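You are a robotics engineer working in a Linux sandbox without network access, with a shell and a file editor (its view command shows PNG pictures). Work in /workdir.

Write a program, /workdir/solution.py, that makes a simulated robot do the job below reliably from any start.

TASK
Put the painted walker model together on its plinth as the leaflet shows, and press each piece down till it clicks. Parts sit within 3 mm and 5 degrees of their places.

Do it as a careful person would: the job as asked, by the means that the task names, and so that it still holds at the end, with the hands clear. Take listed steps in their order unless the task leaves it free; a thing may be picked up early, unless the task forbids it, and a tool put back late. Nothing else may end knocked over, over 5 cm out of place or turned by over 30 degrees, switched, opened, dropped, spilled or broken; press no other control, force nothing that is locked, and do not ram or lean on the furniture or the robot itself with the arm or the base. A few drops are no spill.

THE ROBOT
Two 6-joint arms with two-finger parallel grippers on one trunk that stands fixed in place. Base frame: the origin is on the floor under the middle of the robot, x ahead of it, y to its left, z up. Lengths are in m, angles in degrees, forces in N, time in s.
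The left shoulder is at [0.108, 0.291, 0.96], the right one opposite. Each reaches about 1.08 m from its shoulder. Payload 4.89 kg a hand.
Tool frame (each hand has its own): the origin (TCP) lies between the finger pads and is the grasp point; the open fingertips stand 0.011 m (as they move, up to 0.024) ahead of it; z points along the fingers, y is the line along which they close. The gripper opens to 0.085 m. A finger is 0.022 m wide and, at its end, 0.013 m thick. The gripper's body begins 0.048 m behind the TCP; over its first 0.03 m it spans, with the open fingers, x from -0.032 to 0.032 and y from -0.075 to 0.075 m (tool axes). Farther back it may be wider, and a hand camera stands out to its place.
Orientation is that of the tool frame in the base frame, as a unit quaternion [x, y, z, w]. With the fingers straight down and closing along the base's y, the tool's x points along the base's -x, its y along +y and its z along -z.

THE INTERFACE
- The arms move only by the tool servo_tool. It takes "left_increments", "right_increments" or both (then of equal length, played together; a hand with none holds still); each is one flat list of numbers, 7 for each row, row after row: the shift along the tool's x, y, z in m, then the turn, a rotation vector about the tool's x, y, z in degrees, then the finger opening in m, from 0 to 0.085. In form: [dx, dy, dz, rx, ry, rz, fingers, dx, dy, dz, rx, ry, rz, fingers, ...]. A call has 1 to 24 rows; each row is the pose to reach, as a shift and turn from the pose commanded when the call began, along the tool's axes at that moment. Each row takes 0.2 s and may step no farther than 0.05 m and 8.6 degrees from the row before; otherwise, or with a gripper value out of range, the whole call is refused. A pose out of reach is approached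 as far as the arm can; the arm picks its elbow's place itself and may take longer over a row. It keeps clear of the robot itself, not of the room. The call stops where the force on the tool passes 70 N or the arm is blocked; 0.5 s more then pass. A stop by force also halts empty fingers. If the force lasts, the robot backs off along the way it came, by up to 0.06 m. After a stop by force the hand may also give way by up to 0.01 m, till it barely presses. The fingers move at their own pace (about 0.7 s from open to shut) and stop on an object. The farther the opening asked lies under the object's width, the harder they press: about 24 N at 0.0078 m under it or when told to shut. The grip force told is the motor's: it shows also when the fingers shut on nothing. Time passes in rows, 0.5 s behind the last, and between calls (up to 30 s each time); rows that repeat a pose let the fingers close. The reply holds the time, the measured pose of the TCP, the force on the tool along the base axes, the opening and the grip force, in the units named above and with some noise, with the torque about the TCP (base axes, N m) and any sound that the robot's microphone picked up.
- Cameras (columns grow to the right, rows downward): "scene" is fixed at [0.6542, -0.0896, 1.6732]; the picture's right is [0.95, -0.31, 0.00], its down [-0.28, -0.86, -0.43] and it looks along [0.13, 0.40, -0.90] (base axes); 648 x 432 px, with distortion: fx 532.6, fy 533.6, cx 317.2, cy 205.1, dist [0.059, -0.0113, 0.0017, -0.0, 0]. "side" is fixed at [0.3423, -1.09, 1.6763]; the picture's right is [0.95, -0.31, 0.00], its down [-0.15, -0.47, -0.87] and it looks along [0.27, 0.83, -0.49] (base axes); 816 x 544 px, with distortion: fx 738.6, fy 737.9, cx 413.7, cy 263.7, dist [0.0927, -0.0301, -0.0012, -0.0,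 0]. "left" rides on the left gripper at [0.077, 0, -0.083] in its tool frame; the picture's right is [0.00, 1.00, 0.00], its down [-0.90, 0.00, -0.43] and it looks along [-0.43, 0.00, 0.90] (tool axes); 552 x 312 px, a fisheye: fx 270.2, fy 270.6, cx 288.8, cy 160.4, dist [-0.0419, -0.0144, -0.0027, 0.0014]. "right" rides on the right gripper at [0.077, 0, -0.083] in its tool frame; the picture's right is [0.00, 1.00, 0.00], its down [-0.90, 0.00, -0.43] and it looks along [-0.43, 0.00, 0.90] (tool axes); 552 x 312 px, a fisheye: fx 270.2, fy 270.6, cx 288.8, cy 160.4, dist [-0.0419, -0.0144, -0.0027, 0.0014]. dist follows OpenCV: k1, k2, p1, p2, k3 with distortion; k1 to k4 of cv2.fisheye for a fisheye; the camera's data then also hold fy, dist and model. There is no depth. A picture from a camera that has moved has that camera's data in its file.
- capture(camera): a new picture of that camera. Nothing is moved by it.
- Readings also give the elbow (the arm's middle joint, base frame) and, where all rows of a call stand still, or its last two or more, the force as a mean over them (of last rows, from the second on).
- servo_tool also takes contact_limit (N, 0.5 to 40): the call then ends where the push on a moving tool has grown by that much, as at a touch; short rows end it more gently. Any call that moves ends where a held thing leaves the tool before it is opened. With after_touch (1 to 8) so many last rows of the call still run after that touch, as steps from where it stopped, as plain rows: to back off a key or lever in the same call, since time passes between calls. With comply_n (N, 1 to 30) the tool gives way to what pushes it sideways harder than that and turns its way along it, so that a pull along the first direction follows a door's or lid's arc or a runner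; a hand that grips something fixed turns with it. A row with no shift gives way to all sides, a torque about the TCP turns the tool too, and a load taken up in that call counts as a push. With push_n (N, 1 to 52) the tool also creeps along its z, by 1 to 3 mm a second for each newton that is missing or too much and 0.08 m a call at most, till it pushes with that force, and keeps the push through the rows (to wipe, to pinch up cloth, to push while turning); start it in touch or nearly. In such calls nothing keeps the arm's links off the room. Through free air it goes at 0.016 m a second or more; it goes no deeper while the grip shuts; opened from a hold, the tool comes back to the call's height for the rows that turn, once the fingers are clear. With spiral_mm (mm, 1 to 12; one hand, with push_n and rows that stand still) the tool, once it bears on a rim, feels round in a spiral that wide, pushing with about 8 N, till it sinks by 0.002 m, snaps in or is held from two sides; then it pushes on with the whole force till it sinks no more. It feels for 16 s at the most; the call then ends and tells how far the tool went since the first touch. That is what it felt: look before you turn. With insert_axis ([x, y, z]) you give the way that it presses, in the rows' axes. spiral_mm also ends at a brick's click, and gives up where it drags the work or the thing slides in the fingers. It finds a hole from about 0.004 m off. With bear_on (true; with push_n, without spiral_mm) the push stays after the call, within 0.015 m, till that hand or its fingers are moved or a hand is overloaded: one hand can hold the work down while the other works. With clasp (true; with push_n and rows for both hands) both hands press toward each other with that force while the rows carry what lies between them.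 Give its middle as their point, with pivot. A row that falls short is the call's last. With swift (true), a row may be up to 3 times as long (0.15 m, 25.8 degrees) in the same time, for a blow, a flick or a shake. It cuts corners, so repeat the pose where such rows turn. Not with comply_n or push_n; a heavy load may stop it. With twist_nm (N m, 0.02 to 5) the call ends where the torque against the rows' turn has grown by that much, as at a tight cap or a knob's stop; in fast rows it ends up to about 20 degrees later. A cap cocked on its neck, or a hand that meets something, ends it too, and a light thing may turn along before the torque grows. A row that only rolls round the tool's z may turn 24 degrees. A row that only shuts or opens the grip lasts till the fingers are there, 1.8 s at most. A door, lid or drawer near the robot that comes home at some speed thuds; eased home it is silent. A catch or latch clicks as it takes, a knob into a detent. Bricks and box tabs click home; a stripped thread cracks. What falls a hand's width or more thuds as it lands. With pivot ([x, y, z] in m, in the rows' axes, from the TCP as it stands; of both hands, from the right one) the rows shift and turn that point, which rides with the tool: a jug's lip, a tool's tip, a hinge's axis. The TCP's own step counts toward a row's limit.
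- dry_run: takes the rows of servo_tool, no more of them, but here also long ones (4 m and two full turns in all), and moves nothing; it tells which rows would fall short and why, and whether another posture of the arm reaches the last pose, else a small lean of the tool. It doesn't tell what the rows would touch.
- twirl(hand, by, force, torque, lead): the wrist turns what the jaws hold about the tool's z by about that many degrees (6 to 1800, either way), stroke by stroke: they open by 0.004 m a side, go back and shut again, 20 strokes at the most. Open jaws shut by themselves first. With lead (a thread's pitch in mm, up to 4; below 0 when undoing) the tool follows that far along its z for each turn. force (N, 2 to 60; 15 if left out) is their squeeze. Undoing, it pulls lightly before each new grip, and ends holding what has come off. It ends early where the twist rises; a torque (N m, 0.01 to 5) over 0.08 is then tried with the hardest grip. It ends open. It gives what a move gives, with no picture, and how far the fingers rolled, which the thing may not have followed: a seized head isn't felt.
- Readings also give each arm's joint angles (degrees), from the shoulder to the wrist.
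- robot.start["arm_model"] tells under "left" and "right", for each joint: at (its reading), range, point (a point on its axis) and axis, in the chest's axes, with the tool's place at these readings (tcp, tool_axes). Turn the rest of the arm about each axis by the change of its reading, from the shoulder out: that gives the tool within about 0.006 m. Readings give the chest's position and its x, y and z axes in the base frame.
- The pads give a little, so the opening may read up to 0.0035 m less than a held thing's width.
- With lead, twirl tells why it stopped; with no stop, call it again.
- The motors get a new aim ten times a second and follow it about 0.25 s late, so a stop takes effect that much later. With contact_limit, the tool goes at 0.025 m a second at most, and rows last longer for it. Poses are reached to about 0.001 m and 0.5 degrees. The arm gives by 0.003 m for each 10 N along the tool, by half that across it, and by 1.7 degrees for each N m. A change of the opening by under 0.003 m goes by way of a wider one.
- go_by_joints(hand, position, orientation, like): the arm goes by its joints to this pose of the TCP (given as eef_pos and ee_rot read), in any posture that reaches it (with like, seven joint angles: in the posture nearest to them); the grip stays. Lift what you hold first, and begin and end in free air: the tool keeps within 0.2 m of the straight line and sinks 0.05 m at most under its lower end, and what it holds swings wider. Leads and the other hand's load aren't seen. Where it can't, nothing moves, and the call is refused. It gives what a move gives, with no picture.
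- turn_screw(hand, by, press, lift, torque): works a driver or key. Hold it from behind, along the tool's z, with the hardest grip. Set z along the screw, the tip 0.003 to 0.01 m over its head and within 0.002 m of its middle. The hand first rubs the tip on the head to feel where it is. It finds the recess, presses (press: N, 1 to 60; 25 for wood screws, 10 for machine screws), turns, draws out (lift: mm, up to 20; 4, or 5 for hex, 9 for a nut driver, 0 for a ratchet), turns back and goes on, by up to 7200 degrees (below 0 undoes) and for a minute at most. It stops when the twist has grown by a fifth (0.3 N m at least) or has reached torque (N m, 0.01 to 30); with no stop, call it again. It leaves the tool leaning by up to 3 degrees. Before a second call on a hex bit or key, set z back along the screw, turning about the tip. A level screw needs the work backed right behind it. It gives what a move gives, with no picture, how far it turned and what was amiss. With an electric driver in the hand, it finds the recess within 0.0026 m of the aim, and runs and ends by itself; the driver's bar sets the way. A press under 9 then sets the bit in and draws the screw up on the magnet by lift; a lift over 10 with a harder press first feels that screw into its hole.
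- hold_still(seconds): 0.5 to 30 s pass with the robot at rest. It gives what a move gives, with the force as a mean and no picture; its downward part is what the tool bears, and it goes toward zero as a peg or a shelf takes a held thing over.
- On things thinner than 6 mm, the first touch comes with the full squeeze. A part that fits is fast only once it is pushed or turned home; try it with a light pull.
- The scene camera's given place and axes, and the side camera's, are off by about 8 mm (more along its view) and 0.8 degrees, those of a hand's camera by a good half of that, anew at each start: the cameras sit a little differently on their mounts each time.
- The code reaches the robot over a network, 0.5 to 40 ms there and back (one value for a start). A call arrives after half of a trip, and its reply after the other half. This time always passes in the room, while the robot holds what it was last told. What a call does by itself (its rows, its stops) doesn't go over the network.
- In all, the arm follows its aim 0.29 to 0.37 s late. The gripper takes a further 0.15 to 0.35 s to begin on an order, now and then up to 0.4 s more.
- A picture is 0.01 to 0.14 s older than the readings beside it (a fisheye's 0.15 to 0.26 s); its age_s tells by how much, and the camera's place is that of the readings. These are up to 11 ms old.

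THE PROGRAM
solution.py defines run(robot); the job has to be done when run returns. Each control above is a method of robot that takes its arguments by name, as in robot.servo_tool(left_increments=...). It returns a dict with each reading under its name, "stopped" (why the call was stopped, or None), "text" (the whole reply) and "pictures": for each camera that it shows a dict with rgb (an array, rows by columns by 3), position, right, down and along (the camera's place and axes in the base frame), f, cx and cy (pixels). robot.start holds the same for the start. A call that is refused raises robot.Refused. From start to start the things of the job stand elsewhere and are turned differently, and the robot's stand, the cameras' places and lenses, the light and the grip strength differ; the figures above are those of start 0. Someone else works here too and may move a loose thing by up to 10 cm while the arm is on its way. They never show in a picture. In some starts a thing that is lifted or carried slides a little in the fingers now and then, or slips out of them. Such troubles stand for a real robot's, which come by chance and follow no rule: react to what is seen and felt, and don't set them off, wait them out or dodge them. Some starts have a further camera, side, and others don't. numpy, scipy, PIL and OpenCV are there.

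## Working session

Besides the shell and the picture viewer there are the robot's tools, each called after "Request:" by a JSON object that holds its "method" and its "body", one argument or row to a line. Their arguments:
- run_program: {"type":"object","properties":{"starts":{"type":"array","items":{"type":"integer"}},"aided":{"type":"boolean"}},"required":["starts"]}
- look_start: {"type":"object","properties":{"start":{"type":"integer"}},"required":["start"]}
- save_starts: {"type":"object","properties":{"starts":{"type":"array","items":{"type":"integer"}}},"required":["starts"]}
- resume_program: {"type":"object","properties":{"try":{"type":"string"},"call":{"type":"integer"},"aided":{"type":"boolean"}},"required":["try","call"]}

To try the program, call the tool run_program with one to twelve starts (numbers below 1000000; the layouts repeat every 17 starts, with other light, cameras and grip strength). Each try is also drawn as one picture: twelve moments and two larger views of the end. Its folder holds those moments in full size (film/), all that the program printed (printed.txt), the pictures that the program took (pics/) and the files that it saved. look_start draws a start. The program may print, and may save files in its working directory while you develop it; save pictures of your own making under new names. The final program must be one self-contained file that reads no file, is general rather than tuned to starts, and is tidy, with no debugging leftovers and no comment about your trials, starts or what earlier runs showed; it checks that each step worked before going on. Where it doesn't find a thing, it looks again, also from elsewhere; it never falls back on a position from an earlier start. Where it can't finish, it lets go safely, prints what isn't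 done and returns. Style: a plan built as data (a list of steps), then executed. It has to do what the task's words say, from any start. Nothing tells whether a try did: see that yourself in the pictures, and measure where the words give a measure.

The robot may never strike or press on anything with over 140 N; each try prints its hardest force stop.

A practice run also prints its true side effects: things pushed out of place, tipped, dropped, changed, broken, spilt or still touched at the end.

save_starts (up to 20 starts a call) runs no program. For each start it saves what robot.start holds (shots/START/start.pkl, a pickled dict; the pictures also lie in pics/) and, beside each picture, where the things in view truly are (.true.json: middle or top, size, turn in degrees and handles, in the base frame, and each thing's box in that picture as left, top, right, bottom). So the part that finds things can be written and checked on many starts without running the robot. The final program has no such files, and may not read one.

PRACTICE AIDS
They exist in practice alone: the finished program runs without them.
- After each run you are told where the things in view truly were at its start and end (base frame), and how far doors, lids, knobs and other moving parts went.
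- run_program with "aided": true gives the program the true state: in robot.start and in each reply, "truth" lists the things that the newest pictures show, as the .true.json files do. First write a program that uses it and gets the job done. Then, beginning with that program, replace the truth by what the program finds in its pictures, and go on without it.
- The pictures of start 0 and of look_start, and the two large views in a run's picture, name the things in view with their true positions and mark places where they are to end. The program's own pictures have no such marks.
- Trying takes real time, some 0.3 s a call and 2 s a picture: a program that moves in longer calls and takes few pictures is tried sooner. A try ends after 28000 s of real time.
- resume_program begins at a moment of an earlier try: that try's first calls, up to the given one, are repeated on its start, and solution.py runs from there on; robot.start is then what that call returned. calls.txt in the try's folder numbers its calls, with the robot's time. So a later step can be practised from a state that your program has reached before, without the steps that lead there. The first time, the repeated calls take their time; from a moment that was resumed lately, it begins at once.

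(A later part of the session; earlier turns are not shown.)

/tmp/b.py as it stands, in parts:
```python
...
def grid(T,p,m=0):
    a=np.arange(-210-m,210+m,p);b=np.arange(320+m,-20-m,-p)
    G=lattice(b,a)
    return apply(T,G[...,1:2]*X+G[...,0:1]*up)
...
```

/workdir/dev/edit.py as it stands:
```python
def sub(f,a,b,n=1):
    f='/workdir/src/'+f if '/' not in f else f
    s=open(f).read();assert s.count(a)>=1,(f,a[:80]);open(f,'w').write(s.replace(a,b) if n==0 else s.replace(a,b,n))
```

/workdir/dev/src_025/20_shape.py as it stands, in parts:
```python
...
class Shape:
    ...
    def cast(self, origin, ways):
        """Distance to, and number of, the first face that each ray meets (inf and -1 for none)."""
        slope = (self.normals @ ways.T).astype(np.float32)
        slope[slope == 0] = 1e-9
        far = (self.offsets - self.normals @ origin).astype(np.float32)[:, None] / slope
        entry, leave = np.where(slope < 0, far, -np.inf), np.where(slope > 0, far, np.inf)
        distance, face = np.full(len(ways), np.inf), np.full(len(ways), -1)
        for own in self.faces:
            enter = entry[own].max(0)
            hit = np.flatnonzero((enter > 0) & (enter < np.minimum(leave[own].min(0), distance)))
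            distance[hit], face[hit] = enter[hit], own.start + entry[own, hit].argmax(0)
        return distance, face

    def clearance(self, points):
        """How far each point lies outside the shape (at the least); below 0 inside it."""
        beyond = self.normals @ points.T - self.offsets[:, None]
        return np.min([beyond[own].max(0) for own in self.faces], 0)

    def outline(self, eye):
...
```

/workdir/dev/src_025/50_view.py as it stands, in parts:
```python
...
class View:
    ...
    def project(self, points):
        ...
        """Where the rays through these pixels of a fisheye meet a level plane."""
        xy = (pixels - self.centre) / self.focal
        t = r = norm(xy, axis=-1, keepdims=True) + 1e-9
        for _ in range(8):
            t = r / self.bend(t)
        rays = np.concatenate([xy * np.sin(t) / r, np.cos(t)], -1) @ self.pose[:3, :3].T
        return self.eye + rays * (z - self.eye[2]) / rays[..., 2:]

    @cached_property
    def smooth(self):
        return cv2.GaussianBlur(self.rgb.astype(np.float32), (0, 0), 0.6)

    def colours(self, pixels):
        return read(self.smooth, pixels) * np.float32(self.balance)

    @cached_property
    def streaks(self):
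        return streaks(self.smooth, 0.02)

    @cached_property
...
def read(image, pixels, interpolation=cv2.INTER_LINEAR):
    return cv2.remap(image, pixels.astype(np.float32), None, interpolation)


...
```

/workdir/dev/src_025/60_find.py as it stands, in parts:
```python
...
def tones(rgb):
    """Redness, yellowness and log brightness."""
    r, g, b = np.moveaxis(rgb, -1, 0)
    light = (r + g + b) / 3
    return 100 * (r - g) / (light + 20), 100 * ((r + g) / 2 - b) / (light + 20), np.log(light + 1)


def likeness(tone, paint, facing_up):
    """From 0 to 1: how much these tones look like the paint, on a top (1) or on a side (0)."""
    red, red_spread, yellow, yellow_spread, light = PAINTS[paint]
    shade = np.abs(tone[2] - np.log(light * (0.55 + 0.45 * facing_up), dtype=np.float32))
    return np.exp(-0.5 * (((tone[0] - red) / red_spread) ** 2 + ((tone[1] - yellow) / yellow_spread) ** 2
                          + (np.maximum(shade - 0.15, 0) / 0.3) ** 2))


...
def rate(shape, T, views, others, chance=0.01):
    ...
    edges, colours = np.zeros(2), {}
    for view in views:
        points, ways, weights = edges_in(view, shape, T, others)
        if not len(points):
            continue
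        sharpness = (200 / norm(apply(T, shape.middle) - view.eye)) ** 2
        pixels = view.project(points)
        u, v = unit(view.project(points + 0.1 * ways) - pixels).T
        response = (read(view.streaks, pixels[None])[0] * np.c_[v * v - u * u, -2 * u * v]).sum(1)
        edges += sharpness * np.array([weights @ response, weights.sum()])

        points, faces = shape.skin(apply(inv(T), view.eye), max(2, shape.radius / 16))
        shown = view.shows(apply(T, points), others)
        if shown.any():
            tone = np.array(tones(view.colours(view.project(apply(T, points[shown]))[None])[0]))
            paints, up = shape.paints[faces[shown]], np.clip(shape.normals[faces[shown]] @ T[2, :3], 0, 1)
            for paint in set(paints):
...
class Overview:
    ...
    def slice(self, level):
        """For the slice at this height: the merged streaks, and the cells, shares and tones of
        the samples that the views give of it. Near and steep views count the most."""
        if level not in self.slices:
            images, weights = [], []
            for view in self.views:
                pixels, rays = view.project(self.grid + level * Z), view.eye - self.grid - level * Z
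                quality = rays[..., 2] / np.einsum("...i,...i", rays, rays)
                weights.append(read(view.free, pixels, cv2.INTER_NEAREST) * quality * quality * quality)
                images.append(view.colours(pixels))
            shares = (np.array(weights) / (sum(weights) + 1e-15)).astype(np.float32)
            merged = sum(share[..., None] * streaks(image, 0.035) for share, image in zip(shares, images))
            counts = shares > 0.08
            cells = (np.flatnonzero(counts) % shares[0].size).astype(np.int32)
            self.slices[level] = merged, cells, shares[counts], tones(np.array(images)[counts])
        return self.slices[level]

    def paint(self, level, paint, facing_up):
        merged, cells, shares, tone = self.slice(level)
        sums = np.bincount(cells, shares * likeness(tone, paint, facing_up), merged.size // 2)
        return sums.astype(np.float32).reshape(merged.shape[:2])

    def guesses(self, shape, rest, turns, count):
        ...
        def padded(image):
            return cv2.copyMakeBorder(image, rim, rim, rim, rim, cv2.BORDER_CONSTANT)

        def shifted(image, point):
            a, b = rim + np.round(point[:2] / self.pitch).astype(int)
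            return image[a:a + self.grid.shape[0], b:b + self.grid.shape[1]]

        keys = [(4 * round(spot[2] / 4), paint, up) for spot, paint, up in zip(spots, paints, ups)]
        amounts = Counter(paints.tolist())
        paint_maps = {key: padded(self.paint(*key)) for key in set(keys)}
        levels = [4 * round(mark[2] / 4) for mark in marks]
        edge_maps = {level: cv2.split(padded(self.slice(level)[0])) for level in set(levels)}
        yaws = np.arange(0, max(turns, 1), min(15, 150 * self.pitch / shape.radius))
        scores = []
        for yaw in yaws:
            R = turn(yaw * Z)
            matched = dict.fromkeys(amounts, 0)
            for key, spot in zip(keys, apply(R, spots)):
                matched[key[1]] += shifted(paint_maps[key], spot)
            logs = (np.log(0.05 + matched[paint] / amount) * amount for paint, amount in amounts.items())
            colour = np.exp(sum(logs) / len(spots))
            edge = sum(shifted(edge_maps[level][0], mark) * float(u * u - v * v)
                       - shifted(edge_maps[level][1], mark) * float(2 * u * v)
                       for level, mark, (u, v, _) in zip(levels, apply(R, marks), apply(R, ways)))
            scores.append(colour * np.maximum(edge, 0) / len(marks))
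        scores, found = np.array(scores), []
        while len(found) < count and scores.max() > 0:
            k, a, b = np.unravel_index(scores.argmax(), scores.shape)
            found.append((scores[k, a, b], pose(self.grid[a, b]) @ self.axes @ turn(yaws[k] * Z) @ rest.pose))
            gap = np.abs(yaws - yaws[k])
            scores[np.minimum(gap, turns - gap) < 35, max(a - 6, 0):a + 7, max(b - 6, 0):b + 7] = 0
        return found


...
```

```bash
cd /workdir/dev; export OMP_NUM_THREADS=1 OPENBLAS_NUM_THREADS=1; cp ../solution.py final_026.py; cat edit.py; python3 - <<'EOF'
from edit import sub
sub('50_view.py','''    @cached_property
    def streaks(self):
        return streaks(self.smooth, 0.02)
''','''    def streaks(self, pixels):
        (left, top), (right, bottom) = np.maximum(pixels.min(0) - 2, 0).astype(int), (pixels.max(0) + 4).astype(int)
        return read(streaks(self.smooth[top:bottom, left:right], 0.02), pixels[None] - (left, top))[0]
''')
sub('60_find.py','''(read(view.streaks, pixels[None])[0] * np.c_''','''(view.streaks(pixels) * np.c_''')
sub('60_find.py','''        """For the slice at this height: the merged streaks, and the cells, shares and tones of
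        the samples that the views give of it. Near and steep views count the most."""
        if level not in self.slices:
            images, weights = [], []
            for view in self.views:
                pixels, rays = view.project(self.grid + level * Z), view.eye - self.grid - level * Z
                quality = rays[..., 2] / np.einsum("...i,...i", rays, rays)
                weights.append(read(view.free, pixels, cv2.INTER_NEAREST) * quality * quality * quality)
                images.append(view.colours(pixels))
            shares = (np.array(weights) / (sum(weights) + 1e-15)).astype(np.float32)
            merged = sum(share[..., None] * streaks(image, 0.035) for share, image in zip(shares, images))
            counts = shares > 0.08
            cells = (np.flatnonzero(counts) % shares[0].size).astype(np.int32)
            self.slices[level] = merged, cells, shares[counts], tones(np.array(images)[counts])
        return self.slices[level]

    def paint(self, level, paint, facing_up):
        merged, cells, shares, tone = self.slice(level)
        sums = np.bincount(cells, shares * likeness(tone, paint, facing_up), merged.size // 2)
        return sums.astype(np.float32).reshape(merged.shape[:2])
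''','''        """For the slice at this height: the merged streaks, and for each view, packed small, the
        cells where it counts with its shares and tones there. Near and steep views count the most."""
        if level not in self.slices:
            points, images, weights = self.grid + level * Z, [], []
            for view in self.views:
                pixels, rays = view.project(points), view.eye - points
                quality = np.float32(rays[..., 2] / np.einsum("...i,...i", rays, rays))
                weights.append(read(view.free, pixels, cv2.INTER_NEAREST) * quality * quality * quality)
                images.append(np.float16(view.colours(pixels)))
            total, merged, samples = sum(weights) + 1e-15, 0, []
            for weight, image in zip(weights, map(np.float32, images)):
                shares = weight / total
                merged += shares[..., None] * streaks(image, 0.035)
                counts = shares > 0.08
                samples.append((np.packbits(counts), np.float16([shares[counts], *tones(image[counts])])))
            self.slices[level] = np.float16(merged), samples
        return self.slices[level]

    def paint(self, level, paint, facing_up):
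        sums = np.zeros(self.grid.shape[:2], np.float32)
        for counts, sample in self.slice(level)[1]:
            shares, *tone = np.float32(sample)
            sums.ravel()[np.unpackbits(counts, count=sums.size) > 0] += shares * likeness(tone, paint, facing_up)
        return sums
''')
sub('60_find.py','''cv2.split(padded(self.slice(level)[0]))''','''cv2.split(padded(np.float32(self.slice(level)[0])))''')
sub('60_find.py','''        scores = []
        for yaw in yaws:
''','''        scores, found = np.empty((len(yaws), *self.grid.shape[:2]), np.float32), []
        for k, yaw in enumerate(yaws):
''')
sub('60_find.py','''            scores.append(colour * np.maximum(edge, 0) / len(marks))
        scores, found = np.array(scores), []
''','''            scores[k] = colour * np.maximum(edge, 0) / len(marks)
''')
EOF
timeout 550 python3 t_play.py 025_start1021 1000
```

```text
def sub(f,a,b,n=1):
    f='/workdir/src/'+f if '/' not in f else f
    s=open(f).read();assert s.count(a)>=1,(f,a[:80]);open(f,'w').write(s.replace(a,b) if n==0 else s.replace(a,b,n))
imported [94, 94, 45]
loaded [101, 103, 51]
1 servo_tool rss/peak/anon [155, 155, 100] cpu 3.8 diff 0.0000
4 servo_tool rss/peak/anon [156, 156, 100] cpu 4.2 diff 0.0000
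24 servo_tool rss/peak/anon [167, 167, 107] cpu 23.6 diff 0.0000
32 servo_tool rss/peak/anon [293, 315, 234] cpu 38.9 diff 0.0000
72 servo_tool rss/peak/anon [294, 315, 234] cpu 5.6 diff 0.0000
221 servo_tool rss/peak/anon [295, 315, 234] cpu 5.0 diff 0.0000
258 servo_tool rss/peak/anon [292, 315, 231] cpu 4.6 diff 0.0000
289 servo_tool rss/peak/anon [299, 326, 238] cpu 2.2 diff 0.0000
308 servo_tool rss/peak/anon [264, 337, 204] cpu 3.7 diff 0.0000
365 servo_tool rss/peak/anon [262, 350, 201] cpu 1.9 diff 0.0000
ran to end [262, 355, 201] diff 0.0000 cpu 178
```

```bash
cd /workdir/dev; export OMP_NUM_THREADS=1 OPENBLAS_NUM_THREADS=1; (timeout 570 python3 t_trace.py 025_start1021 40 > /tmp/tr.txt 2>&1 &) ; timeout 570 python3 -m cProfile -o /tmp/p.prof t_play.py 025_start1021 1000 | tail -1; python3 -c "
import pstats;pstats.Stats('/tmp/p.prof').sort_stats('tottime').print_stats(22)" | cut -c1-150 | tail -26; cat /tmp/tr.txt
```

```text
ran to end [264, 346, 203] diff 0.0000 cpu 204

   ncalls  tottime  percall  cumtime  percall filename:lineno(function)
    53941   24.641    0.000   24.641    0.000 {remap}
     9870   19.067    0.002   26.714    0.003 /tmp/built.py:157(cast)
   603684   14.228    0.000   14.228    0.000 {method 'reduce' of 'numpy.ufunc' objects}
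    70299   13.085    0.000   15.709    0.000 /tmp/built.py:442(project)
    15450   12.150    0.001   60.949    0.004 /tmp/built.py:580(trace)
   117674    7.840    0.000    7.887    0.000 /tmp/built.py:54(apply)
    37191    7.271    0.000    9.690    0.000 /tmp/built.py:770(<genexpr>)
      379    6.839    0.018   96.474    0.255 /tmp/built.py:613(align)
    61800    5.937    0.000   29.500    0.000 /tmp/built.py:589(<genexpr>)
      385    4.615    0.012   16.210    0.042 /tmp/built.py:718(slice)
     7267    4.482    0.001   17.918    0.002 /tmp/built.py:1206(gaps)
   451105    4.215    0.000    4.215    0.000 {method 'astype' of 'numpy.ndarray' objects}
   153063    3.919    0.000    3.919    0.000 /tmp/built.py:438(bend)
       24    3.577    0.149   38.591    1.608 /tmp/built.py:744(guesses)
      277    3.199    0.012   20.477    0.074 /tmp/built.py:737(paint)
    17865    2.976    0.000   42.951    0.002 {built-in method builtins.sum}
   109296    2.235    0.000    3.590    0.000 /tmp/built.py:752(shifted)
     6480    2.139    0.000    2.139    0.000 {matchTemplate}


imported [94, 94, 45]
loaded [107, 109, 57]
1 servo_tool rss/peak/anon [164, 164, 109] cpu 5.2 diff 0.0000
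4 servo_tool rss/peak/anon [165, 165, 109] cpu 7.4 diff 0.0000
24 servo_tool rss/peak/anon [175, 176, 116] cpu 38.5 diff 0.0000
32 servo_tool rss/peak/anon [309, 327, 249] cpu 70.1 diff 0.0000
end at 40 of 370 [310, 327, 250] diff 0.0000 cpu 129
{'guesses': (164, 105), 'examine': (115, 110), 'route': (113, 112), 'calibrate': (53, 29), 'leaflet_in': (64, 43), 'clutter_in': (82, 46), 'set_clutter': (47, 47)}
48 992 samples.append((np.packbits(counts), np.float16([shares[counts], *tones(image[counts])])))
27 29 return cv2.GaussianBlur(self.rgb.astype(np.float32), (0, 0), 0.6)
9 36 if 'rgb' not in p: p['rgb'] = np.ascontiguousarray(cv2.imread(p['file'])[..., ::-1])
7 40 self.slices[level] = np.float16(merged), samples
2 28 return np.asarray(points) @ T[:3, :3].T + T[:3, 3]
2 58614 log = pickle.load(open(folder + '/log.pkl', 'rb'))
2 28 mask = np.zeros(self.rgb.shape[:2], np.uint8)
2 26 return cv2.erode(mask, np.ones((9, 9), np.uint8))
2 26 return cv2.morphologyEx((slope > 0.035).astype(np.uint8), cv2.MORPH_CLOSE, disc)
1 6 res = self.concatenate(tuple(objs), axis=axis)
0 3 self.clutter = points[cKDTree(self.points()[:, :2]).query(points[:, :2])[0] > 9]
0 9 self.edge_normals = self.normals[left[edge]], self.normals[right[edge]]
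0 18 return points[np.unique(np.round(points / 3), axis=0, return_index=True)[1]]
0 257 exec(open('t_play.py').read().split('import built')[1])
```

```bash
cd /workdir/dev; export OMP_NUM_THREADS=1 OPENBLAS_NUM_THREADS=1; python3 - <<'EOF'
from edit import sub
sub('20_shape.py','''        slope = (self.normals @ ways.T).astype(np.float32)
        slope[slope == 0] = 1e-9
        far = (self.offsets - self.normals @ origin).astype(np.float32)[:, None] / slope
        entry, leave = np.where(slope < 0, far, -np.inf), np.where(slope > 0, far, np.inf)
        distance, face = np.full(len(ways), np.inf), np.full(len(ways), -1)
        for own in self.faces:
            enter = entry[own].max(0)
            hit = np.flatnonzero((enter > 0) & (enter < np.minimum(leave[own].min(0), distance)))
            distance[hit], face[hit] = enter[hit], own.start + entry[own, hit].argmax(0)
        return distance, face
''','''        depths = np.float32(self.offsets - self.normals @ origin)[:, None]
        distance, face = np.full(len(ways), np.inf), np.full(len(ways), -1)
        for own in self.faces:
            slope = np.float32(self.normals[own] @ ways.T)
            slope[slope == 0] = 1e-9
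            far = depths[own] / slope
            entry, leave = np.where(slope < 0, far, -np.inf), np.where(slope > 0, far, np.inf)
            enter = entry.max(0)
            hit = np.flatnonzero((enter > 0) & (enter < np.minimum(leave.min(0), distance)))
            distance[hit], face[hit] = enter[hit], own.start + entry[:, hit].argmax(0)
        return distance, face
''')
sub('20_shape.py','''        beyond = self.normals @ points.T - self.offsets[:, None]
        return np.min([beyond[own].max(0) for own in self.faces], 0)
''','''        return np.min([(self.normals[own] @ points.T - self.offsets[own, None]).max(0) for own in self.faces], 0)
''')
EOF
(timeout 550 python3 t_play.py 025_start1024 1000 > /tmp/b.txt 2>&1 &); sleep 2; timeout 550 python3 t_play.py 025_start1021 1000; sleep 30; cat /tmp/b.txt
```

```text
imported [94, 94, 45]
loaded [101, 103, 51]
1 servo_tool rss/peak/anon [111, 155, 55] cpu 4.0 diff 0.0000
24 servo_tool rss/peak/anon [166, 166, 106] cpu 20.3 diff 0.0000
32 servo_tool rss/peak/anon [294, 314, 234] cpu 28.2 diff 0.0000
ran to end [296, 314, 235] diff 0.0000 cpu 122
imported [94, 94, 45]
loaded [101, 103, 51]
1 servo_tool rss/peak/anon [112, 155, 57] cpu 3.8 diff 0.0000
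4 servo_tool rss/peak/anon [122, 155, 66] cpu 4.5 diff 0.0000
24 servo_tool rss/peak/anon [167, 167, 107] cpu 20.7 diff 0.0000
32 servo_tool rss/peak/anon [298, 315, 238] cpu 29.9 diff 0.0000
228 servo_tool rss/peak/anon [299, 315, 238] cpu 5.9 diff 0.0000
ran to end [300, 315, 239] diff 0.0000 cpu 138
```

Request:
{"method": "run_program", "body": {
  "starts": [1041,1042,1043,1044,1045,1046,1047,1048,1049,1050,1051,1052],
  "aided": false
}}

```text
start 1041: the program ran to its end; ended at 782 s after 377 calls; force stops 0; side effects: none; picture: runs/027_start1041/film.png
truly, at the start (base frame, m): walker plinth middle [0.799, 0.179, 0.763], turned -83.0 degrees; red leg middle [1.05, 0.266, 0.772], turned 152.0 degrees; yellow leg middle [0.945, -0.03, 0.772], turned 33.0 degrees; hip block middle [0.811, 0.366, 0.752], turned -41.0 degrees; green torso middle [0.937, 0.172, 0.762], turned 19.0 degrees; cream cockpit middle [0.753, 0.444, 0.756], turned 0.0 degrees; black engine middle [0.798, 0.041, 0.756], turned -168.0 degrees; copper exhaust pipe middle [0.864, 0.067, 0.759], turned -27.0 degrees; copper exhaust pipe middle [1.072, 0.218, 0.759], turned -33.0 degrees; drill arm middle [0.93, 0.314, 0.769], turned 141.0 degrees; red shoulder dome middle [0.943, 0.44, 0.748], turned 171.0 degrees; claw arm middle [0.928, 0.064, 0.769], turned -175.0 degrees; yellow shoulder dome middle [0.823, -0.022, 0.748], turned -133.0 degrees; white signal pod middle [0.766, -0.009, 0.751], turned -21.0 degrees; radar dish middle [0.742, 0.307, 0.75], turned -91.0 degrees; round battlement middle [0.778, -0.09, 0.749], turned -90.0 degrees
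truly, at the end (base frame, m): walker plinth middle [0.794, 0.178, 0.763], turned -83.0 degrees; red leg middle [0.789, 0.197, 0.795], turned -84.0 degrees; yellow leg middle [0.794, 0.158, 0.795], turned -84.0 degrees; hip block middle [0.795, 0.178, 0.833], turned -83.0 degrees; green torso middle [0.794, 0.178, 0.861], turned -83.0 degrees; cream cockpit middle [0.765, 0.174, 0.861], turned -83.0 degrees; black engine middle [0.824, 0.181, 0.861], turned 97.0 degrees; copper exhaust pipe middle [0.822, 0.193, 0.889], turned -40.0 degrees; copper exhaust pipe middle [0.825, 0.169, 0.889], turned -145.0 degrees; drill arm middle [0.767, 0.218, 0.85], turned -83.0 degrees; red shoulder dome middle [0.79, 0.221, 0.881], turned 84.0 degrees; claw arm middle [0.779, 0.132, 0.85], turned -84.0 degrees; yellow shoulder dome middle [0.8, 0.134, 0.881], turned 157.0 degrees; white signal pod middle [0.795, 0.178, 0.888], turned 97.0 degrees; radar dish middle [0.795, 0.178, 0.902], turned -148.0 degrees; extractor grille middle [0.4, 0.675, 0.827], turned 0.0 degrees

start 1042: the program ran to its end; ended at 752 s after 341 calls; force stops 0; side effects: none; picture: runs/027_start1042/film.png
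truly, at the start (base frame, m): walker plinth middle [0.762, 0.275, 0.763], turned -90.0 degrees; red leg middle [0.946, 0.363, 0.772], turned 65.0 degrees; yellow leg middle [0.795, 0.136, 0.772], turned 15.0 degrees; hip block middle [0.735, 0.403, 0.752], turned -44.0 degrees; green torso middle [0.849, 0.421, 0.762], turned -32.0 degrees; cream cockpit middle [0.99, 0.491, 0.756], turned 103.0 degrees; black engine middle [1.016, 0.199, 0.756], turned -119.0 degrees; copper exhaust pipe middle [0.882, 0.139, 0.759], turned 4.0 degrees; copper exhaust pipe middle [0.682, 0.391, 0.759], turned -168.0 degrees; drill arm middle [0.727, 0.487, 0.769], turned 7.0 degrees; red shoulder dome middle [1.024, 0.413, 0.748], turned 107.0 degrees; claw arm middle [0.903, 0.246, 0.769], turned 115.0 degrees; yellow shoulder dome middle [0.879, 0.056, 0.748], turned -88.0 degrees; white signal pod middle [0.731, 0.091, 0.751], turned -150.0 degrees; radar dish middle [0.795, 0.558, 0.75], turned -83.0 degrees; round battlement middle [0.728, 0.01, 0.749], turned -90.0 degrees
truly, at the end (base frame, m): walker plinth middle [0.761, 0.275, 0.763], turned -90.0 degrees; red leg middle [0.759, 0.295, 0.795], turned -89.0 degrees; yellow leg middle [0.759, 0.255, 0.795], turned -90.0 degrees; hip block middle [0.763, 0.275, 0.833], turned -90.0 degrees; green torso middle [0.762, 0.275, 0.861], turned -90.0 degrees; cream cockpit middle [0.732, 0.275, 0.861], turned -90.0 degrees; black engine middle [0.792, 0.275, 0.861], turned -90.0 degrees; copper exhaust pipe middle [0.792, 0.287, 0.889], turned 15.0 degrees; copper exhaust pipe middle [0.792, 0.263, 0.889], turned 11.0 degrees; drill arm middle [0.74, 0.318, 0.85], turned -90.0 degrees; red shoulder dome middle [0.762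, 0.319, 0.881], turned 17.0 degrees; claw arm middle [0.741, 0.231, 0.85], turned -91.0 degrees; yellow shoulder dome middle [0.763, 0.231, 0.881], turned 179.0 degrees; white signal pod middle [0.763, 0.275, 0.888], turned -90.0 degrees; radar dish middle [0.763, 0.275, 0.902], turned -102.0 degrees; cork holder middle [0.35, 0.775, 0.868], turned 0.0 degrees

start 1043: the program ran to its end; ended at 984 s after 419 calls; force stops 0; side effects: none; picture: runs/027_start1043/film.png
truly, at the start (base frame, m): walker plinth middle [0.712, 0.271, 0.763], turned -84.0 degrees; red leg middle [0.889, 0.473, 0.772], turned -29.0 degrees; yellow leg middle [0.951, 0.07, 0.772], turned 91.0 degrees; hip block middle [0.806, 0.46, 0.752], turned 26.0 degrees; green torso middle [0.839, 0.299, 0.762], turned -92.0 degrees; cream cockpit middle [0.719, 0.393, 0.756], turned 154.0 degrees; black engine middle [0.676, 0.153, 0.756], turned -10.0 degrees; copper exhaust pipe middle [0.861, 0.211, 0.759], turned 90.0 degrees; copper exhaust pipe middle [0.822, 0.395, 0.759], turned -43.0 degrees; drill arm middle [0.688, 0.518, 0.769], turned -155.0 degrees; red shoulder dome middle [0.938, 0.414, 0.748], turned 18.0 degrees; claw arm middle [0.759, 0.118, 0.769], turned -90.0 degrees; yellow shoulder dome middle [0.842, 0.059, 0.748], turned 179.0 degrees; white signal pod middle [0.765, 0.06, 0.751], turned 166.0 degrees; radar dish middle [0.796, 0.577, 0.75], turned -100.0 degrees; round battlement middle [0.678, 0.01, 0.749], turned -90.0 degrees
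truly, at the end (base frame, m): walker plinth middle [0.709, 0.271, 0.763], turned -84.0 degrees; red leg middle [0.705, 0.29, 0.795], turned -84.0 degrees; yellow leg middle [0.709, 0.251, 0.795], turned -83.0 degrees; hip block middle [0.71, 0.271, 0.833], turned -84.0 degrees; green torso middle [0.71, 0.271, 0.861], turned -84.0 degrees; cream cockpit middle [0.68, 0.268, 0.861], turned -84.0 degrees; black engine middle [0.739, 0.274, 0.861], turned -84.0 degrees; copper exhaust pipe middle [0.738, 0.286, 0.889], turned 108.0 degrees; copper exhaust pipe middle [0.74, 0.262, 0.889], turned -132.0 degrees; drill arm middle [0.683, 0.312, 0.85], turned -84.0 degrees; red shoulder dome middle [0.706, 0.315, 0.881], turned 144.0 degrees; claw arm middle [0.694, 0.225, 0.85], turned -83.0 degrees; yellow shoulder dome middle [0.715, 0.227, 0.881], turned 110.0 degrees; white signal pod middle [0.71, 0.271, 0.888], turned -84.0 degrees; radar dish middle [0.71, 0.271, 0.902], turned -113.0 degrees; cork holder middle [0.3, 0.775, 0.868], turned 0.0 degrees

start 1044: the program ran to its end; ended at 835 s after 389 calls; force stops 0; side effects: none; picture: runs/027_start1044/film.png
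truly, at the start (base frame, m): walker plinth middle [0.812, 0.175, 0.763], turned -90.0 degrees; red leg middle [0.894, 0.434, 0.772], turned -172.0 degrees; yellow leg middle [1.053, -0.021, 0.772], turned -85.0 degrees; hip block middle [0.808, 0.311, 0.752], turned 93.0 degrees; green torso middle [1.007, 0.173, 0.762], turned -18.0 degrees; cream cockpit middle [0.942, 0.384, 0.756], turned -137.0 degrees; black engine middle [0.757, 0.046, 0.756], turned 128.0 degrees; copper exhaust pipe middle [0.794, -0.042, 0.759], turned -102.0 degrees; copper exhaust pipe middle [0.862, -0.055, 0.759], turned 12.0 degrees; drill arm middle [0.948, 0.273, 0.769], turned -3.0 degrees; red shoulder dome middle [0.823, 0.038, 0.748], turned 0.0 degrees; claw arm middle [0.997, 0.046, 0.769], turned -27.0 degrees; yellow shoulder dome middle [0.878, -0.01, 0.748], turned -93.0 degrees; white signal pod middle [0.744, -0.023, 0.751], turned -152.0 degrees; radar dish middle [0.786, 0.39, 0.75], turned -177.0 degrees; round battlement middle [0.778, -0.09, 0.749], turned -90.0 degrees
truly, at the end (base frame, m): walker plinth middle [0.81, 0.175, 0.763], turned -89.0 degrees; red leg middle [0.807, 0.195, 0.795], turned -89.0 degrees; yellow leg middle [0.808, 0.155, 0.795], turned -89.0 degrees; hip block middle [0.811, 0.175, 0.833], turned 91.0 degrees; green torso middle [0.81, 0.175, 0.861], turned -89.0 degrees; cream cockpit middle [0.78, 0.174, 0.861], turned -89.0 degrees; black engine middle [0.84, 0.175, 0.861], turned 91.0 degrees; copper exhaust pipe middle [0.84, 0.187, 0.889], turned -145.0 degrees; copper exhaust pipe middle [0.84, 0.163, 0.889], turned 179.0 degrees; drill arm middle [0.788, 0.218, 0.85], turned -89.0 degrees; red shoulder dome middle [0.81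, 0.219, 0.881], turned -73.0 degrees; claw arm middle [0.79, 0.131, 0.85], turned -89.0 degrees; yellow shoulder dome middle [0.812, 0.131, 0.881], turned -108.0 degrees; white signal pod middle [0.811, 0.175, 0.888], turned -89.0 degrees; radar dish middle [0.811, 0.175, 0.902], turned 168.0 degrees; spray turntable middle [0.4, 0.675, 0.843], turned 0.0 degrees

start 1045: the program ran to its end; ended at 770 s after 359 calls; force stops 0; side effects: none; picture: runs/027_start1045/film.png
truly, at the start (base frame, m): walker plinth middle [0.728, 0.176, 0.763], turned -94.0 degrees; red leg middle [0.726, 0.039, 0.772], turned 70.0 degrees; yellow leg middle [0.834, 0.202, 0.772], turned 43.0 degrees; hip block middle [0.926, 0.307, 0.752], turned 83.0 degrees; green torso middle [0.938, 0.11, 0.762], turned 7.0 degrees; cream cockpit middle [0.747, 0.407, 0.756], turned -68.0 degrees; black engine middle [0.851, 0.3, 0.756], turned -8.0 degrees; copper exhaust pipe middle [0.664, 0.067, 0.759], turned 78.0 degrees; copper exhaust pipe middle [0.841, 0.053, 0.759], turned -145.0 degrees; drill arm middle [0.88, 0.398, 0.769], turned 25.0 degrees; red shoulder dome middle [0.65, 0.341, 0.748], turned 173.0 degrees; claw arm middle [0.953, 0.004, 0.769], turned 93.0 degrees; yellow shoulder dome middle [0.653, -0.024, 0.748], turned -160.0 degrees; white signal pod middle [0.843, 0.101, 0.751], turned 149.0 degrees; radar dish middle [0.777, 0.343, 0.75], turned -78.0 degrees; round battlement middle [0.678, -0.09, 0.749], turned -90.0 degrees
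truly, at the end (base frame, m): walker plinth middle [0.724, 0.177, 0.763], turned -93.0 degrees; red leg middle [0.723, 0.197, 0.795], turned -94.0 degrees; yellow leg middle [0.721, 0.157, 0.795], turned -94.0 degrees; hip block middle [0.725, 0.177, 0.833], turned -93.0 degrees; green torso middle [0.725, 0.177, 0.861], turned -94.0 degrees; cream cockpit middle [0.695, 0.178, 0.861], turned -94.0 degrees; black engine middle [0.754, 0.175, 0.861], turned -94.0 degrees; copper exhaust pipe middle [0.755, 0.187, 0.889], turned 59.0 degrees; copper exhaust pipe middle [0.753, 0.163, 0.889], turned -180.0 degrees; drill arm middle [0.705, 0.221, 0.85], turned -93.0 degrees; red shoulder dome middle [0.728, 0.22, 0.881], turned 74.0 degrees; claw arm middle [0.701, 0.134, 0.85], turned -94.0 degrees; yellow shoulder dome middle [0.722, 0.133, 0.881], turned 137.0 degrees; white signal pod middle [0.725, 0.176, 0.888], turned 87.0 degrees; radar dish middle [0.725, 0.176, 0.902], turned -82.0 degrees; spent cartridge middle [0.47, 0.665, 0.75], turned 3.0 degrees

start 1046: the program ran to its end; ended at 751 s after 351 calls; force stops 0; side effects: none; picture: runs/027_start1046/film.png
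truly, at the start (base frame, m): walker plinth middle [0.746, 0.276, 0.763], turned -93.0 degrees; red leg middle [0.727, 0.425, 0.772], turned -69.0 degrees; yellow leg middle [0.681, 0.158, 0.772], turned -59.0 degrees; hip block middle [0.846, 0.424, 0.752], turned -40.0 degrees; green torso middle [1.0, 0.17, 0.762], turned 161.0 degrees; cream cockpit middle [0.93, 0.281, 0.756], turned 46.0 degrees; black engine middle [0.874, 0.274, 0.756], turned -113.0 degrees; copper exhaust pipe middle [1.032, 0.294, 0.759], turned 51.0 degrees; copper exhaust pipe middle [0.69, 0.097, 0.759], turned -42.0 degrees; drill arm middle [0.814, 0.14, 0.769], turned -73.0 degrees; red shoulder dome middle [0.973, 0.484, 0.748], turned 61.0 degrees; claw arm middle [0.878, 0.34, 0.769], turned -91.0 degrees; yellow shoulder dome middle [0.81, 0.071, 0.748], turned 40.0 degrees; white signal pod middle [0.894, 0.103, 0.751], turned 31.0 degrees; radar dish middle [0.802, 0.502, 0.75], turned -158.0 degrees; round battlement middle [0.728, 0.01, 0.749], turned -90.0 degrees
truly, at the end (base frame, m): walker plinth middle [0.741, 0.276, 0.763], turned -94.0 degrees; red leg middle [0.739, 0.296, 0.795], turned -94.0 degrees; yellow leg middle [0.737, 0.256, 0.795], turned -93.0 degrees; hip block middle [0.741, 0.276, 0.833], turned 87.0 degrees; green torso middle [0.741, 0.276, 0.861], turned -94.0 degrees; cream cockpit middle [0.711, 0.278, 0.861], turned -94.0 degrees; black engine middle [0.77, 0.274, 0.861], turned 86.0 degrees; copper exhaust pipe middle [0.771, 0.286, 0.889], turned 17.0 degrees; copper exhaust pipe middle [0.77, 0.262, 0.889], turned 60.0 degrees; drill arm middle [0.722, 0.32, 0.85], turned -93.0 degrees; red shoulder dome middle [0.744, 0.32, 0.881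], turned 105.0 degrees; claw arm middle [0.717, 0.234, 0.85], turned -94.0 degrees; yellow shoulder dome middle [0.739, 0.232, 0.881], turned 8.0 degrees; white signal pod middle [0.741, 0.276, 0.888], turned 87.0 degrees; radar dish middle [0.741, 0.276, 0.902], turned 139.0 degrees; red thumb nut middle [0.422, 0.775, 0.824], turned 0.0 degrees

start 1047: the program ran to its end; ended at 740 s after 353 calls; force stops 0; side effects: none; picture: runs/027_start1047/film.png
truly, at the start (base frame, m): walker plinth middle [0.704, 0.214, 0.763], turned -91.0 degrees; red leg middle [0.948, 0.341, 0.772], turned 75.0 degrees; yellow leg middle [0.672, 0.078, 0.772], turned 140.0 degrees; hip block middle [0.758, 0.389, 0.752], turned 172.0 degrees; green torso middle [0.84, 0.175, 0.762], turned -81.0 degrees; cream cockpit middle [0.836, 0.477, 0.756], turned 79.0 degrees; black engine middle [0.824, -0.019, 0.756], turned -166.0 degrees; copper exhaust pipe middle [0.959, 0.118, 0.759], turned -33.0 degrees; copper exhaust pipe middle [0.963, 0.186, 0.759], turned 48.0 degrees; drill arm middle [0.825, 0.319, 0.769], turned -92.0 degrees; red shoulder dome middle [0.916, 0.067, 0.748], turned -162.0 degrees; claw arm middle [0.93, -0.008, 0.769], turned -18.0 degrees; yellow shoulder dome middle [0.848, 0.053, 0.748], turned 48.0 degrees; white signal pod middle [0.723, 0.02, 0.751], turned 49.0 degrees; radar dish middle [0.751, 0.33, 0.75], turned 113.0 degrees; round battlement middle [0.678, -0.09, 0.749], turned -90.0 degrees
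truly, at the end (base frame, m): walker plinth middle [0.7, 0.214, 0.763], turned -90.0 degrees; red leg middle [0.698, 0.234, 0.795], turned -90.0 degrees; yellow leg middle [0.698, 0.194, 0.795], turned -90.0 degrees; hip block middle [0.701, 0.214, 0.833], turned 90.0 degrees; green torso middle [0.7, 0.214, 0.861], turned -90.0 degrees; cream cockpit middle [0.67, 0.214, 0.861], turned -90.0 degrees; black engine middle [0.73, 0.215, 0.861], turned -90.0 degrees; copper exhaust pipe middle [0.73, 0.202, 0.889], turned 57.0 degrees; copper exhaust pipe middle [0.73, 0.226, 0.889], turned 37.0 degrees; drill arm middle [0.678, 0.258, 0.85], turned -90.0 degrees; red shoulder dome middle [0.701, 0.258, 0.881], turned 124.0 degrees; claw arm middle [0.68, 0.17, 0.85], turned -90.0 degrees; yellow shoulder dome middle [0.701, 0.17, 0.881], turned -7.0 degrees; white signal pod middle [0.701, 0.214, 0.888], turned 90.0 degrees; radar dish middle [0.701, 0.214, 0.902], turned -169.0 degrees; extractor grille middle [0.3, 0.675, 0.827], turned 0.0 degrees

start 1048: the program ran to its end; ended at 667 s after 315 calls; force stops 0; side effects: none; picture: runs/027_start1048/film.png
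truly, at the start (base frame, m): walker plinth middle [0.713, 0.2, 0.763], turned -91.0 degrees; red leg middle [0.663, 0.426, 0.772], turned -119.0 degrees; yellow leg middle [0.74, 0.076, 0.772], turned -127.0 degrees; hip block middle [0.863, 0.309, 0.752], turned 70.0 degrees; green torso middle [0.861, 0.208, 0.762], turned -84.0 degrees; cream cockpit middle [0.808, 0.335, 0.756], turned 165.0 degrees; black engine middle [0.806, 0.409, 0.756], turned 156.0 degrees; copper exhaust pipe middle [0.866, 0.078, 0.759], turned -87.0 degrees; copper exhaust pipe middle [0.931, 0.09, 0.759], turned -162.0 degrees; drill arm middle [0.722, 0.557, 0.769], turned 179.0 degrees; red shoulder dome middle [0.917, 0.362, 0.748], turned 106.0 degrees; claw arm middle [0.816, 0.084, 0.769], turned -175.0 degrees; yellow shoulder dome middle [0.751, 0.345, 0.748], turned -53.0 degrees; white signal pod middle [0.685, 0.056, 0.751], turned 89.0 degrees; radar dish middle [0.698, 0.348, 0.75], turned -166.0 degrees; round battlement middle [0.678, -0.04, 0.749], turned -90.0 degrees
truly, at the end (base frame, m): walker plinth middle [0.71, 0.203, 0.763], turned -91.0 degrees; red leg middle [0.708, 0.223, 0.795], turned -91.0 degrees; yellow leg middle [0.708, 0.183, 0.795], turned -90.0 degrees; hip block middle [0.711, 0.203, 0.833], turned -90.0 degrees; green torso middle [0.711, 0.203, 0.861], turned -90.0 degrees; cream cockpit middle [0.681, 0.203, 0.861], turned -90.0 degrees; black engine middle [0.74, 0.202, 0.861], turned 90.0 degrees; copper exhaust pipe middle [0.74, 0.214, 0.889], turned -124.0 degrees; copper exhaust pipe middle [0.74, 0.19, 0.889], turned -66.0 degrees; drill arm middle [0.689, 0.246, 0.85], turned -90.0 degrees; red shoulder dome middle [0.711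, 0.247, 0.881], turned 12.0 degrees; claw arm middle [0.689, 0.159, 0.85], turned -91.0 degrees; yellow shoulder dome middle [0.711, 0.159, 0.881], turned -146.0 degrees; white signal pod middle [0.711, 0.203, 0.888], turned 89.0 degrees; radar dish middle [0.711, 0.203, 0.902], turned -126.0 degrees; cork holder middle [0.3, 0.725, 0.868], turned 0.0 degrees

start 1049: the program ran to its end; ended at 773 s after 370 calls; force stops 0; side effects: none; picture: runs/027_start1049/film.png
truly, at the start (base frame, m): walker plinth middle [0.794, 0.177, 0.763], turned -88.0 degrees; red leg middle [0.884, 0.483, 0.772], turned 99.0 degrees; yellow leg middle [1.044, 0.033, 0.772], turned 31.0 degrees; hip block middle [0.808, 0.367, 0.752], turned -179.0 degrees; green torso middle [0.933, 0.179, 0.762], turned -90.0 degrees; cream cockpit middle [0.903, 0.107, 0.756], turned 13.0 degrees; black engine middle [0.762, 0.058, 0.756], turned -15.0 degrees; copper exhaust pipe middle [0.956, 0.273, 0.759], turned 58.0 degrees; copper exhaust pipe middle [0.802, 0.01, 0.759], turned 16.0 degrees; drill arm middle [1.023, 0.19, 0.769], turned -178.0 degrees; red shoulder dome middle [0.763, 0.32, 0.748], turned -75.0 degrees; claw arm middle [0.881, 0.006, 0.769], turned 27.0 degrees; yellow shoulder dome middle [0.743, -0.03, 0.748], turned 55.0 degrees; white signal pod middle [0.984, -0.011, 0.751], turned -15.0 degrees; radar dish middle [0.913, 0.346, 0.75], turned -143.0 degrees; round battlement middle [0.778, -0.09, 0.749], turned -90.0 degrees
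truly, at the end (base frame, m): walker plinth middle [0.792, 0.179, 0.763], turned -87.0 degrees; red leg middle [0.788, 0.199, 0.795], turned -87.0 degrees; yellow leg middle [0.79, 0.159, 0.795], turned -88.0 degrees; hip block middle [0.793, 0.179, 0.833], turned 93.0 degrees; green torso middle [0.792, 0.179, 0.861], turned -87.0 degrees; cream cockpit middle [0.762, 0.177, 0.861], turned -87.0 degrees; black engine middle [0.822, 0.181, 0.861], turned -87.0 degrees; copper exhaust pipe middle [0.822, 0.169, 0.889], turned -30.0 degrees; copper exhaust pipe middle [0.821, 0.192, 0.889], turned 15.0 degrees; drill arm middle [0.768, 0.221, 0.85], turned -87.0 degrees; red shoulder dome middle [0.79, 0.223, 0.881], turned 148.0 degrees; claw arm middle [0.774, 0.134, 0.85], turned -86.0 degrees; yellow shoulder dome middle [0.795, 0.135, 0.881], turned -6.0 degrees; white signal pod middle [0.793, 0.179, 0.888], turned 93.0 degrees; radar dish middle [0.793, 0.179, 0.902], turned -145.0 degrees; spray turntable middle [0.4, 0.675, 0.843], turned 0.0 degrees

start 1050: the program ran to its end; ended at 569 s after 221 calls; force stops 0; side effects: none; picture: runs/027_start1050/film.png
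truly, at the start (base frame, m): walker plinth middle [0.769, -0.309, 0.763], turned -135.0 degrees; red leg middle [0.999, -0.157, 0.772], turned -131.0 degrees; yellow leg middle [0.783, -0.554, 0.772], turned 63.0 degrees; hip block middle [0.943, -0.122, 0.752], turned 62.0 degrees; green torso middle [0.904, -0.36, 0.762], turned 112.0 degrees; cream cockpit middle [1.077, -0.261, 0.756], turned 39.0 degrees; black engine middle [0.619, -0.354, 0.756], turned 37.0 degrees; copper exhaust pipe middle [0.796, -0.493, 0.759], turned -125.0 degrees; copper exhaust pipe middle [0.723, -0.536, 0.759], turned 154.0 degrees; drill arm middle [0.976, -0.273, 0.769], turned 76.0 degrees; red shoulder dome middle [0.866, -0.249, 0.748], turned 108.0 degrees; claw arm middle [0.889, -0.509, 0.769], turned 81.0 degrees; yellow shoulder dome middle [0.837, -0.428, 0.748], turned -47.0 degrees; white signal pod middle [0.669, -0.42, 0.751], turned 138.0 degrees; radar dish middle [0.848, -0.181, 0.75], turned 28.0 degrees; round battlement middle [0.557, -0.472, 0.749], turned -135.0 degrees
truly, at the end (base frame, m): walker plinth middle [0.766, -0.307, 0.763], turned -135.0 degrees; red leg middle [0.778, -0.291, 0.795], turned -136.0 degrees; yellow leg middle [0.75, -0.319, 0.795], turned -135.0 degrees; hip block middle [0.766, -0.308, 0.833], turned 45.0 degrees; green torso middle [0.766, -0.307, 0.861], turned -135.0 degrees; cream cockpit middle [1.112, -0.119, 0.752], turned -147.0 degrees; black engine middle [0.787, -0.328, 0.861], turned 45.0 degrees; copper exhaust pipe middle [0.796, -0.493, 0.759], turned -125.0 degrees; copper exhaust pipe middle [0.723, -0.536, 0.759], turned 154.0 degrees; drill arm middle [0.976, -0.273, 0.769], turned 76.0 degrees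; red shoulder dome middle [0.866, -0.249, 0.748], turned 108.0 degrees; claw arm middle [0.889, -0.509, 0.769], turned 81.0 degrees; yellow shoulder dome middle [0.837, -0.428, 0.748], turned -47.0 degrees; white signal pod middle [0.669, -0.42, 0.751], turned 138.0 degrees; radar dish middle [0.848, -0.181, 0.75], turned 28.0 degrees; portcullis middle [0.545, -0.565, 0.767], turned -135.0 degrees
Stopped: the cockpit could not be put in its place. Not done: fit the cockpit, fit the exhaust pipe, fit the exhaust pipe, fit the drill arm, fit the claw arm, fit the red dome, fit the yellow dome, fit the signal pod, fit the radar dish, look the model over.

start 1051: the program ran to its end; ended at 733 s after 337 calls; force stops 0; side effects: none; picture: runs/027_start1051/film.png
truly, at the start (base frame, m): walker plinth middle [0.712, 0.225, 0.763], turned -90.0 degrees; red leg middle [0.762, 0.456, 0.772], turned -151.0 degrees; yellow leg middle [0.748, 0.102, 0.772], turned 54.0 degrees; hip block middle [0.902, 0.461, 0.752], turned 67.0 degrees; green torso middle [0.929, 0.219, 0.762], turned -58.0 degrees; cream cockpit middle [0.763, 0.337, 0.756], turned 1.0 degrees; black engine middle [0.845, 0.104, 0.756], turned 39.0 degrees; copper exhaust pipe middle [0.672, 0.051, 0.759], turned -96.0 degrees; copper exhaust pipe middle [0.848, 0.354, 0.759], turned -159.0 degrees; drill arm middle [0.817, 0.464, 0.769], turned 178.0 degrees; red shoulder dome middle [0.665, 0.536, 0.748], turned -8.0 degrees; claw arm middle [0.617, 0.094, 0.769], turned -30.0 degrees; yellow shoulder dome middle [0.924, 0.033, 0.748], turned -58.0 degrees; white signal pod middle [0.686, 0.1, 0.751], turned -147.0 degrees; radar dish middle [0.805, 0.158, 0.75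], turned 12.0 degrees; round battlement middle [0.678, -0.04, 0.749], turned -90.0 degrees
truly, at the end (base frame, m): walker plinth middle [0.678, 0.221, 0.763], turned -91.0 degrees; red leg middle [0.676, 0.241, 0.795], turned -91.0 degrees; yellow leg middle [0.675, 0.201, 0.795], turned -92.0 degrees; hip block middle [0.679, 0.22, 0.833], turned -91.0 degrees; green torso middle [0.679, 0.22, 0.861], turned -91.0 degrees; cream cockpit middle [0.649, 0.221, 0.861], turned -91.0 degrees; black engine middle [0.708, 0.22, 0.861], turned 89.0 degrees; copper exhaust pipe middle [0.708, 0.232, 0.889], turned -126.0 degrees; copper exhaust pipe middle [0.708, 0.208, 0.889], turned 80.0 degrees; drill arm middle [0.657, 0.264, 0.85], turned -91.0 degrees; red shoulder dome middle [0.68, 0.264, 0.881], turned -156.0 degrees; claw arm middle [0.657, 0.177, 0.85], turned -90.0 degrees; yellow shoulder dome middle [0.678, 0.176, 0.881], turned 104.0 degrees; white signal pod middle [0.679, 0.22, 0.888], turned 89.0 degrees; radar dish middle [0.679, 0.22, 0.902], turned 10.0 degrees; cork holder middle [0.3, 0.725, 0.868], turned 0.0 degrees

start 1052: the program ran to its end; ended at 664 s after 314 calls; force stops 0; side effects: none; picture: runs/027_start1052/film.png
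truly, at the start (base frame, m): walker plinth middle [0.695, 0.226, 0.763], turned -106.0 degrees; red leg middle [0.908, 0.199, 0.772], turned -97.0 degrees; yellow leg middle [0.82, 0.301, 0.772], turned -81.0 degrees; hip block middle [0.832, 0.38, 0.752], turned -171.0 degrees; green torso middle [0.964, 0.092, 0.762], turned -87.0 degrees; cream cockpit middle [0.651, 0.543, 0.756], turned -71.0 degrees; black engine middle [0.822, 0.026, 0.756], turned 14.0 degrees; copper exhaust pipe middle [0.867, 0.106, 0.759], turned 98.0 degrees; copper exhaust pipe middle [0.835, 0.238, 0.759], turned -42.0 degrees; drill arm middle [0.643, 0.39, 0.769], turned -128.0 degrees; red shoulder dome middle [0.643, 0.466, 0.748], turned 37.0 degrees; claw arm middle [0.923, 0.369, 0.769], turned 88.0 degrees; yellow shoulder dome middle [0.927, 0.284, 0.748], turned -61.0 degrees; white signal pod middle [0.664, 0.061, 0.751], turned -30.0 degrees; radar dish middle [0.72, 0.44, 0.75], turned 46.0 degrees; portcullis middle [0.735, -0.114, 0.767], turned -90.0 degrees
truly, at the end (base frame, m): walker plinth middle [0.693, 0.225, 0.763], turned -106.0 degrees; red leg middle [0.696, 0.245, 0.795], turned -106.0 degrees; yellow leg middle [0.685, 0.207, 0.795], turned -105.0 degrees; hip block middle [0.693, 0.225, 0.833], turned -106.0 degrees; green torso middle [0.693, 0.225, 0.861], turned -105.0 degrees; cream cockpit middle [0.664, 0.233, 0.861], turned -105.0 degrees; black engine middle [0.721, 0.217, 0.861], turned 75.0 degrees; copper exhaust pipe middle [0.724, 0.229, 0.889], turned 110.0 degrees; copper exhaust pipe middle [0.718, 0.206, 0.889], turned 61.0 degrees; drill arm middle [0.683, 0.273, 0.85], turned -106.0 degrees; red shoulder dome middle [0.705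, 0.268, 0.881], turned 32.0 degrees; claw arm middle [0.661, 0.188, 0.85], turned -105.0 degrees; yellow shoulder dome middle [0.682, 0.183, 0.881], turned 13.0 degrees; white signal pod middle [0.693, 0.225, 0.888], turned -105.0 degrees; radar dish middle [0.693, 0.225, 0.902], turned -17.0 degrees; red thumb nut middle [0.372, 0.725, 0.824], turned 0.0 degrees
```

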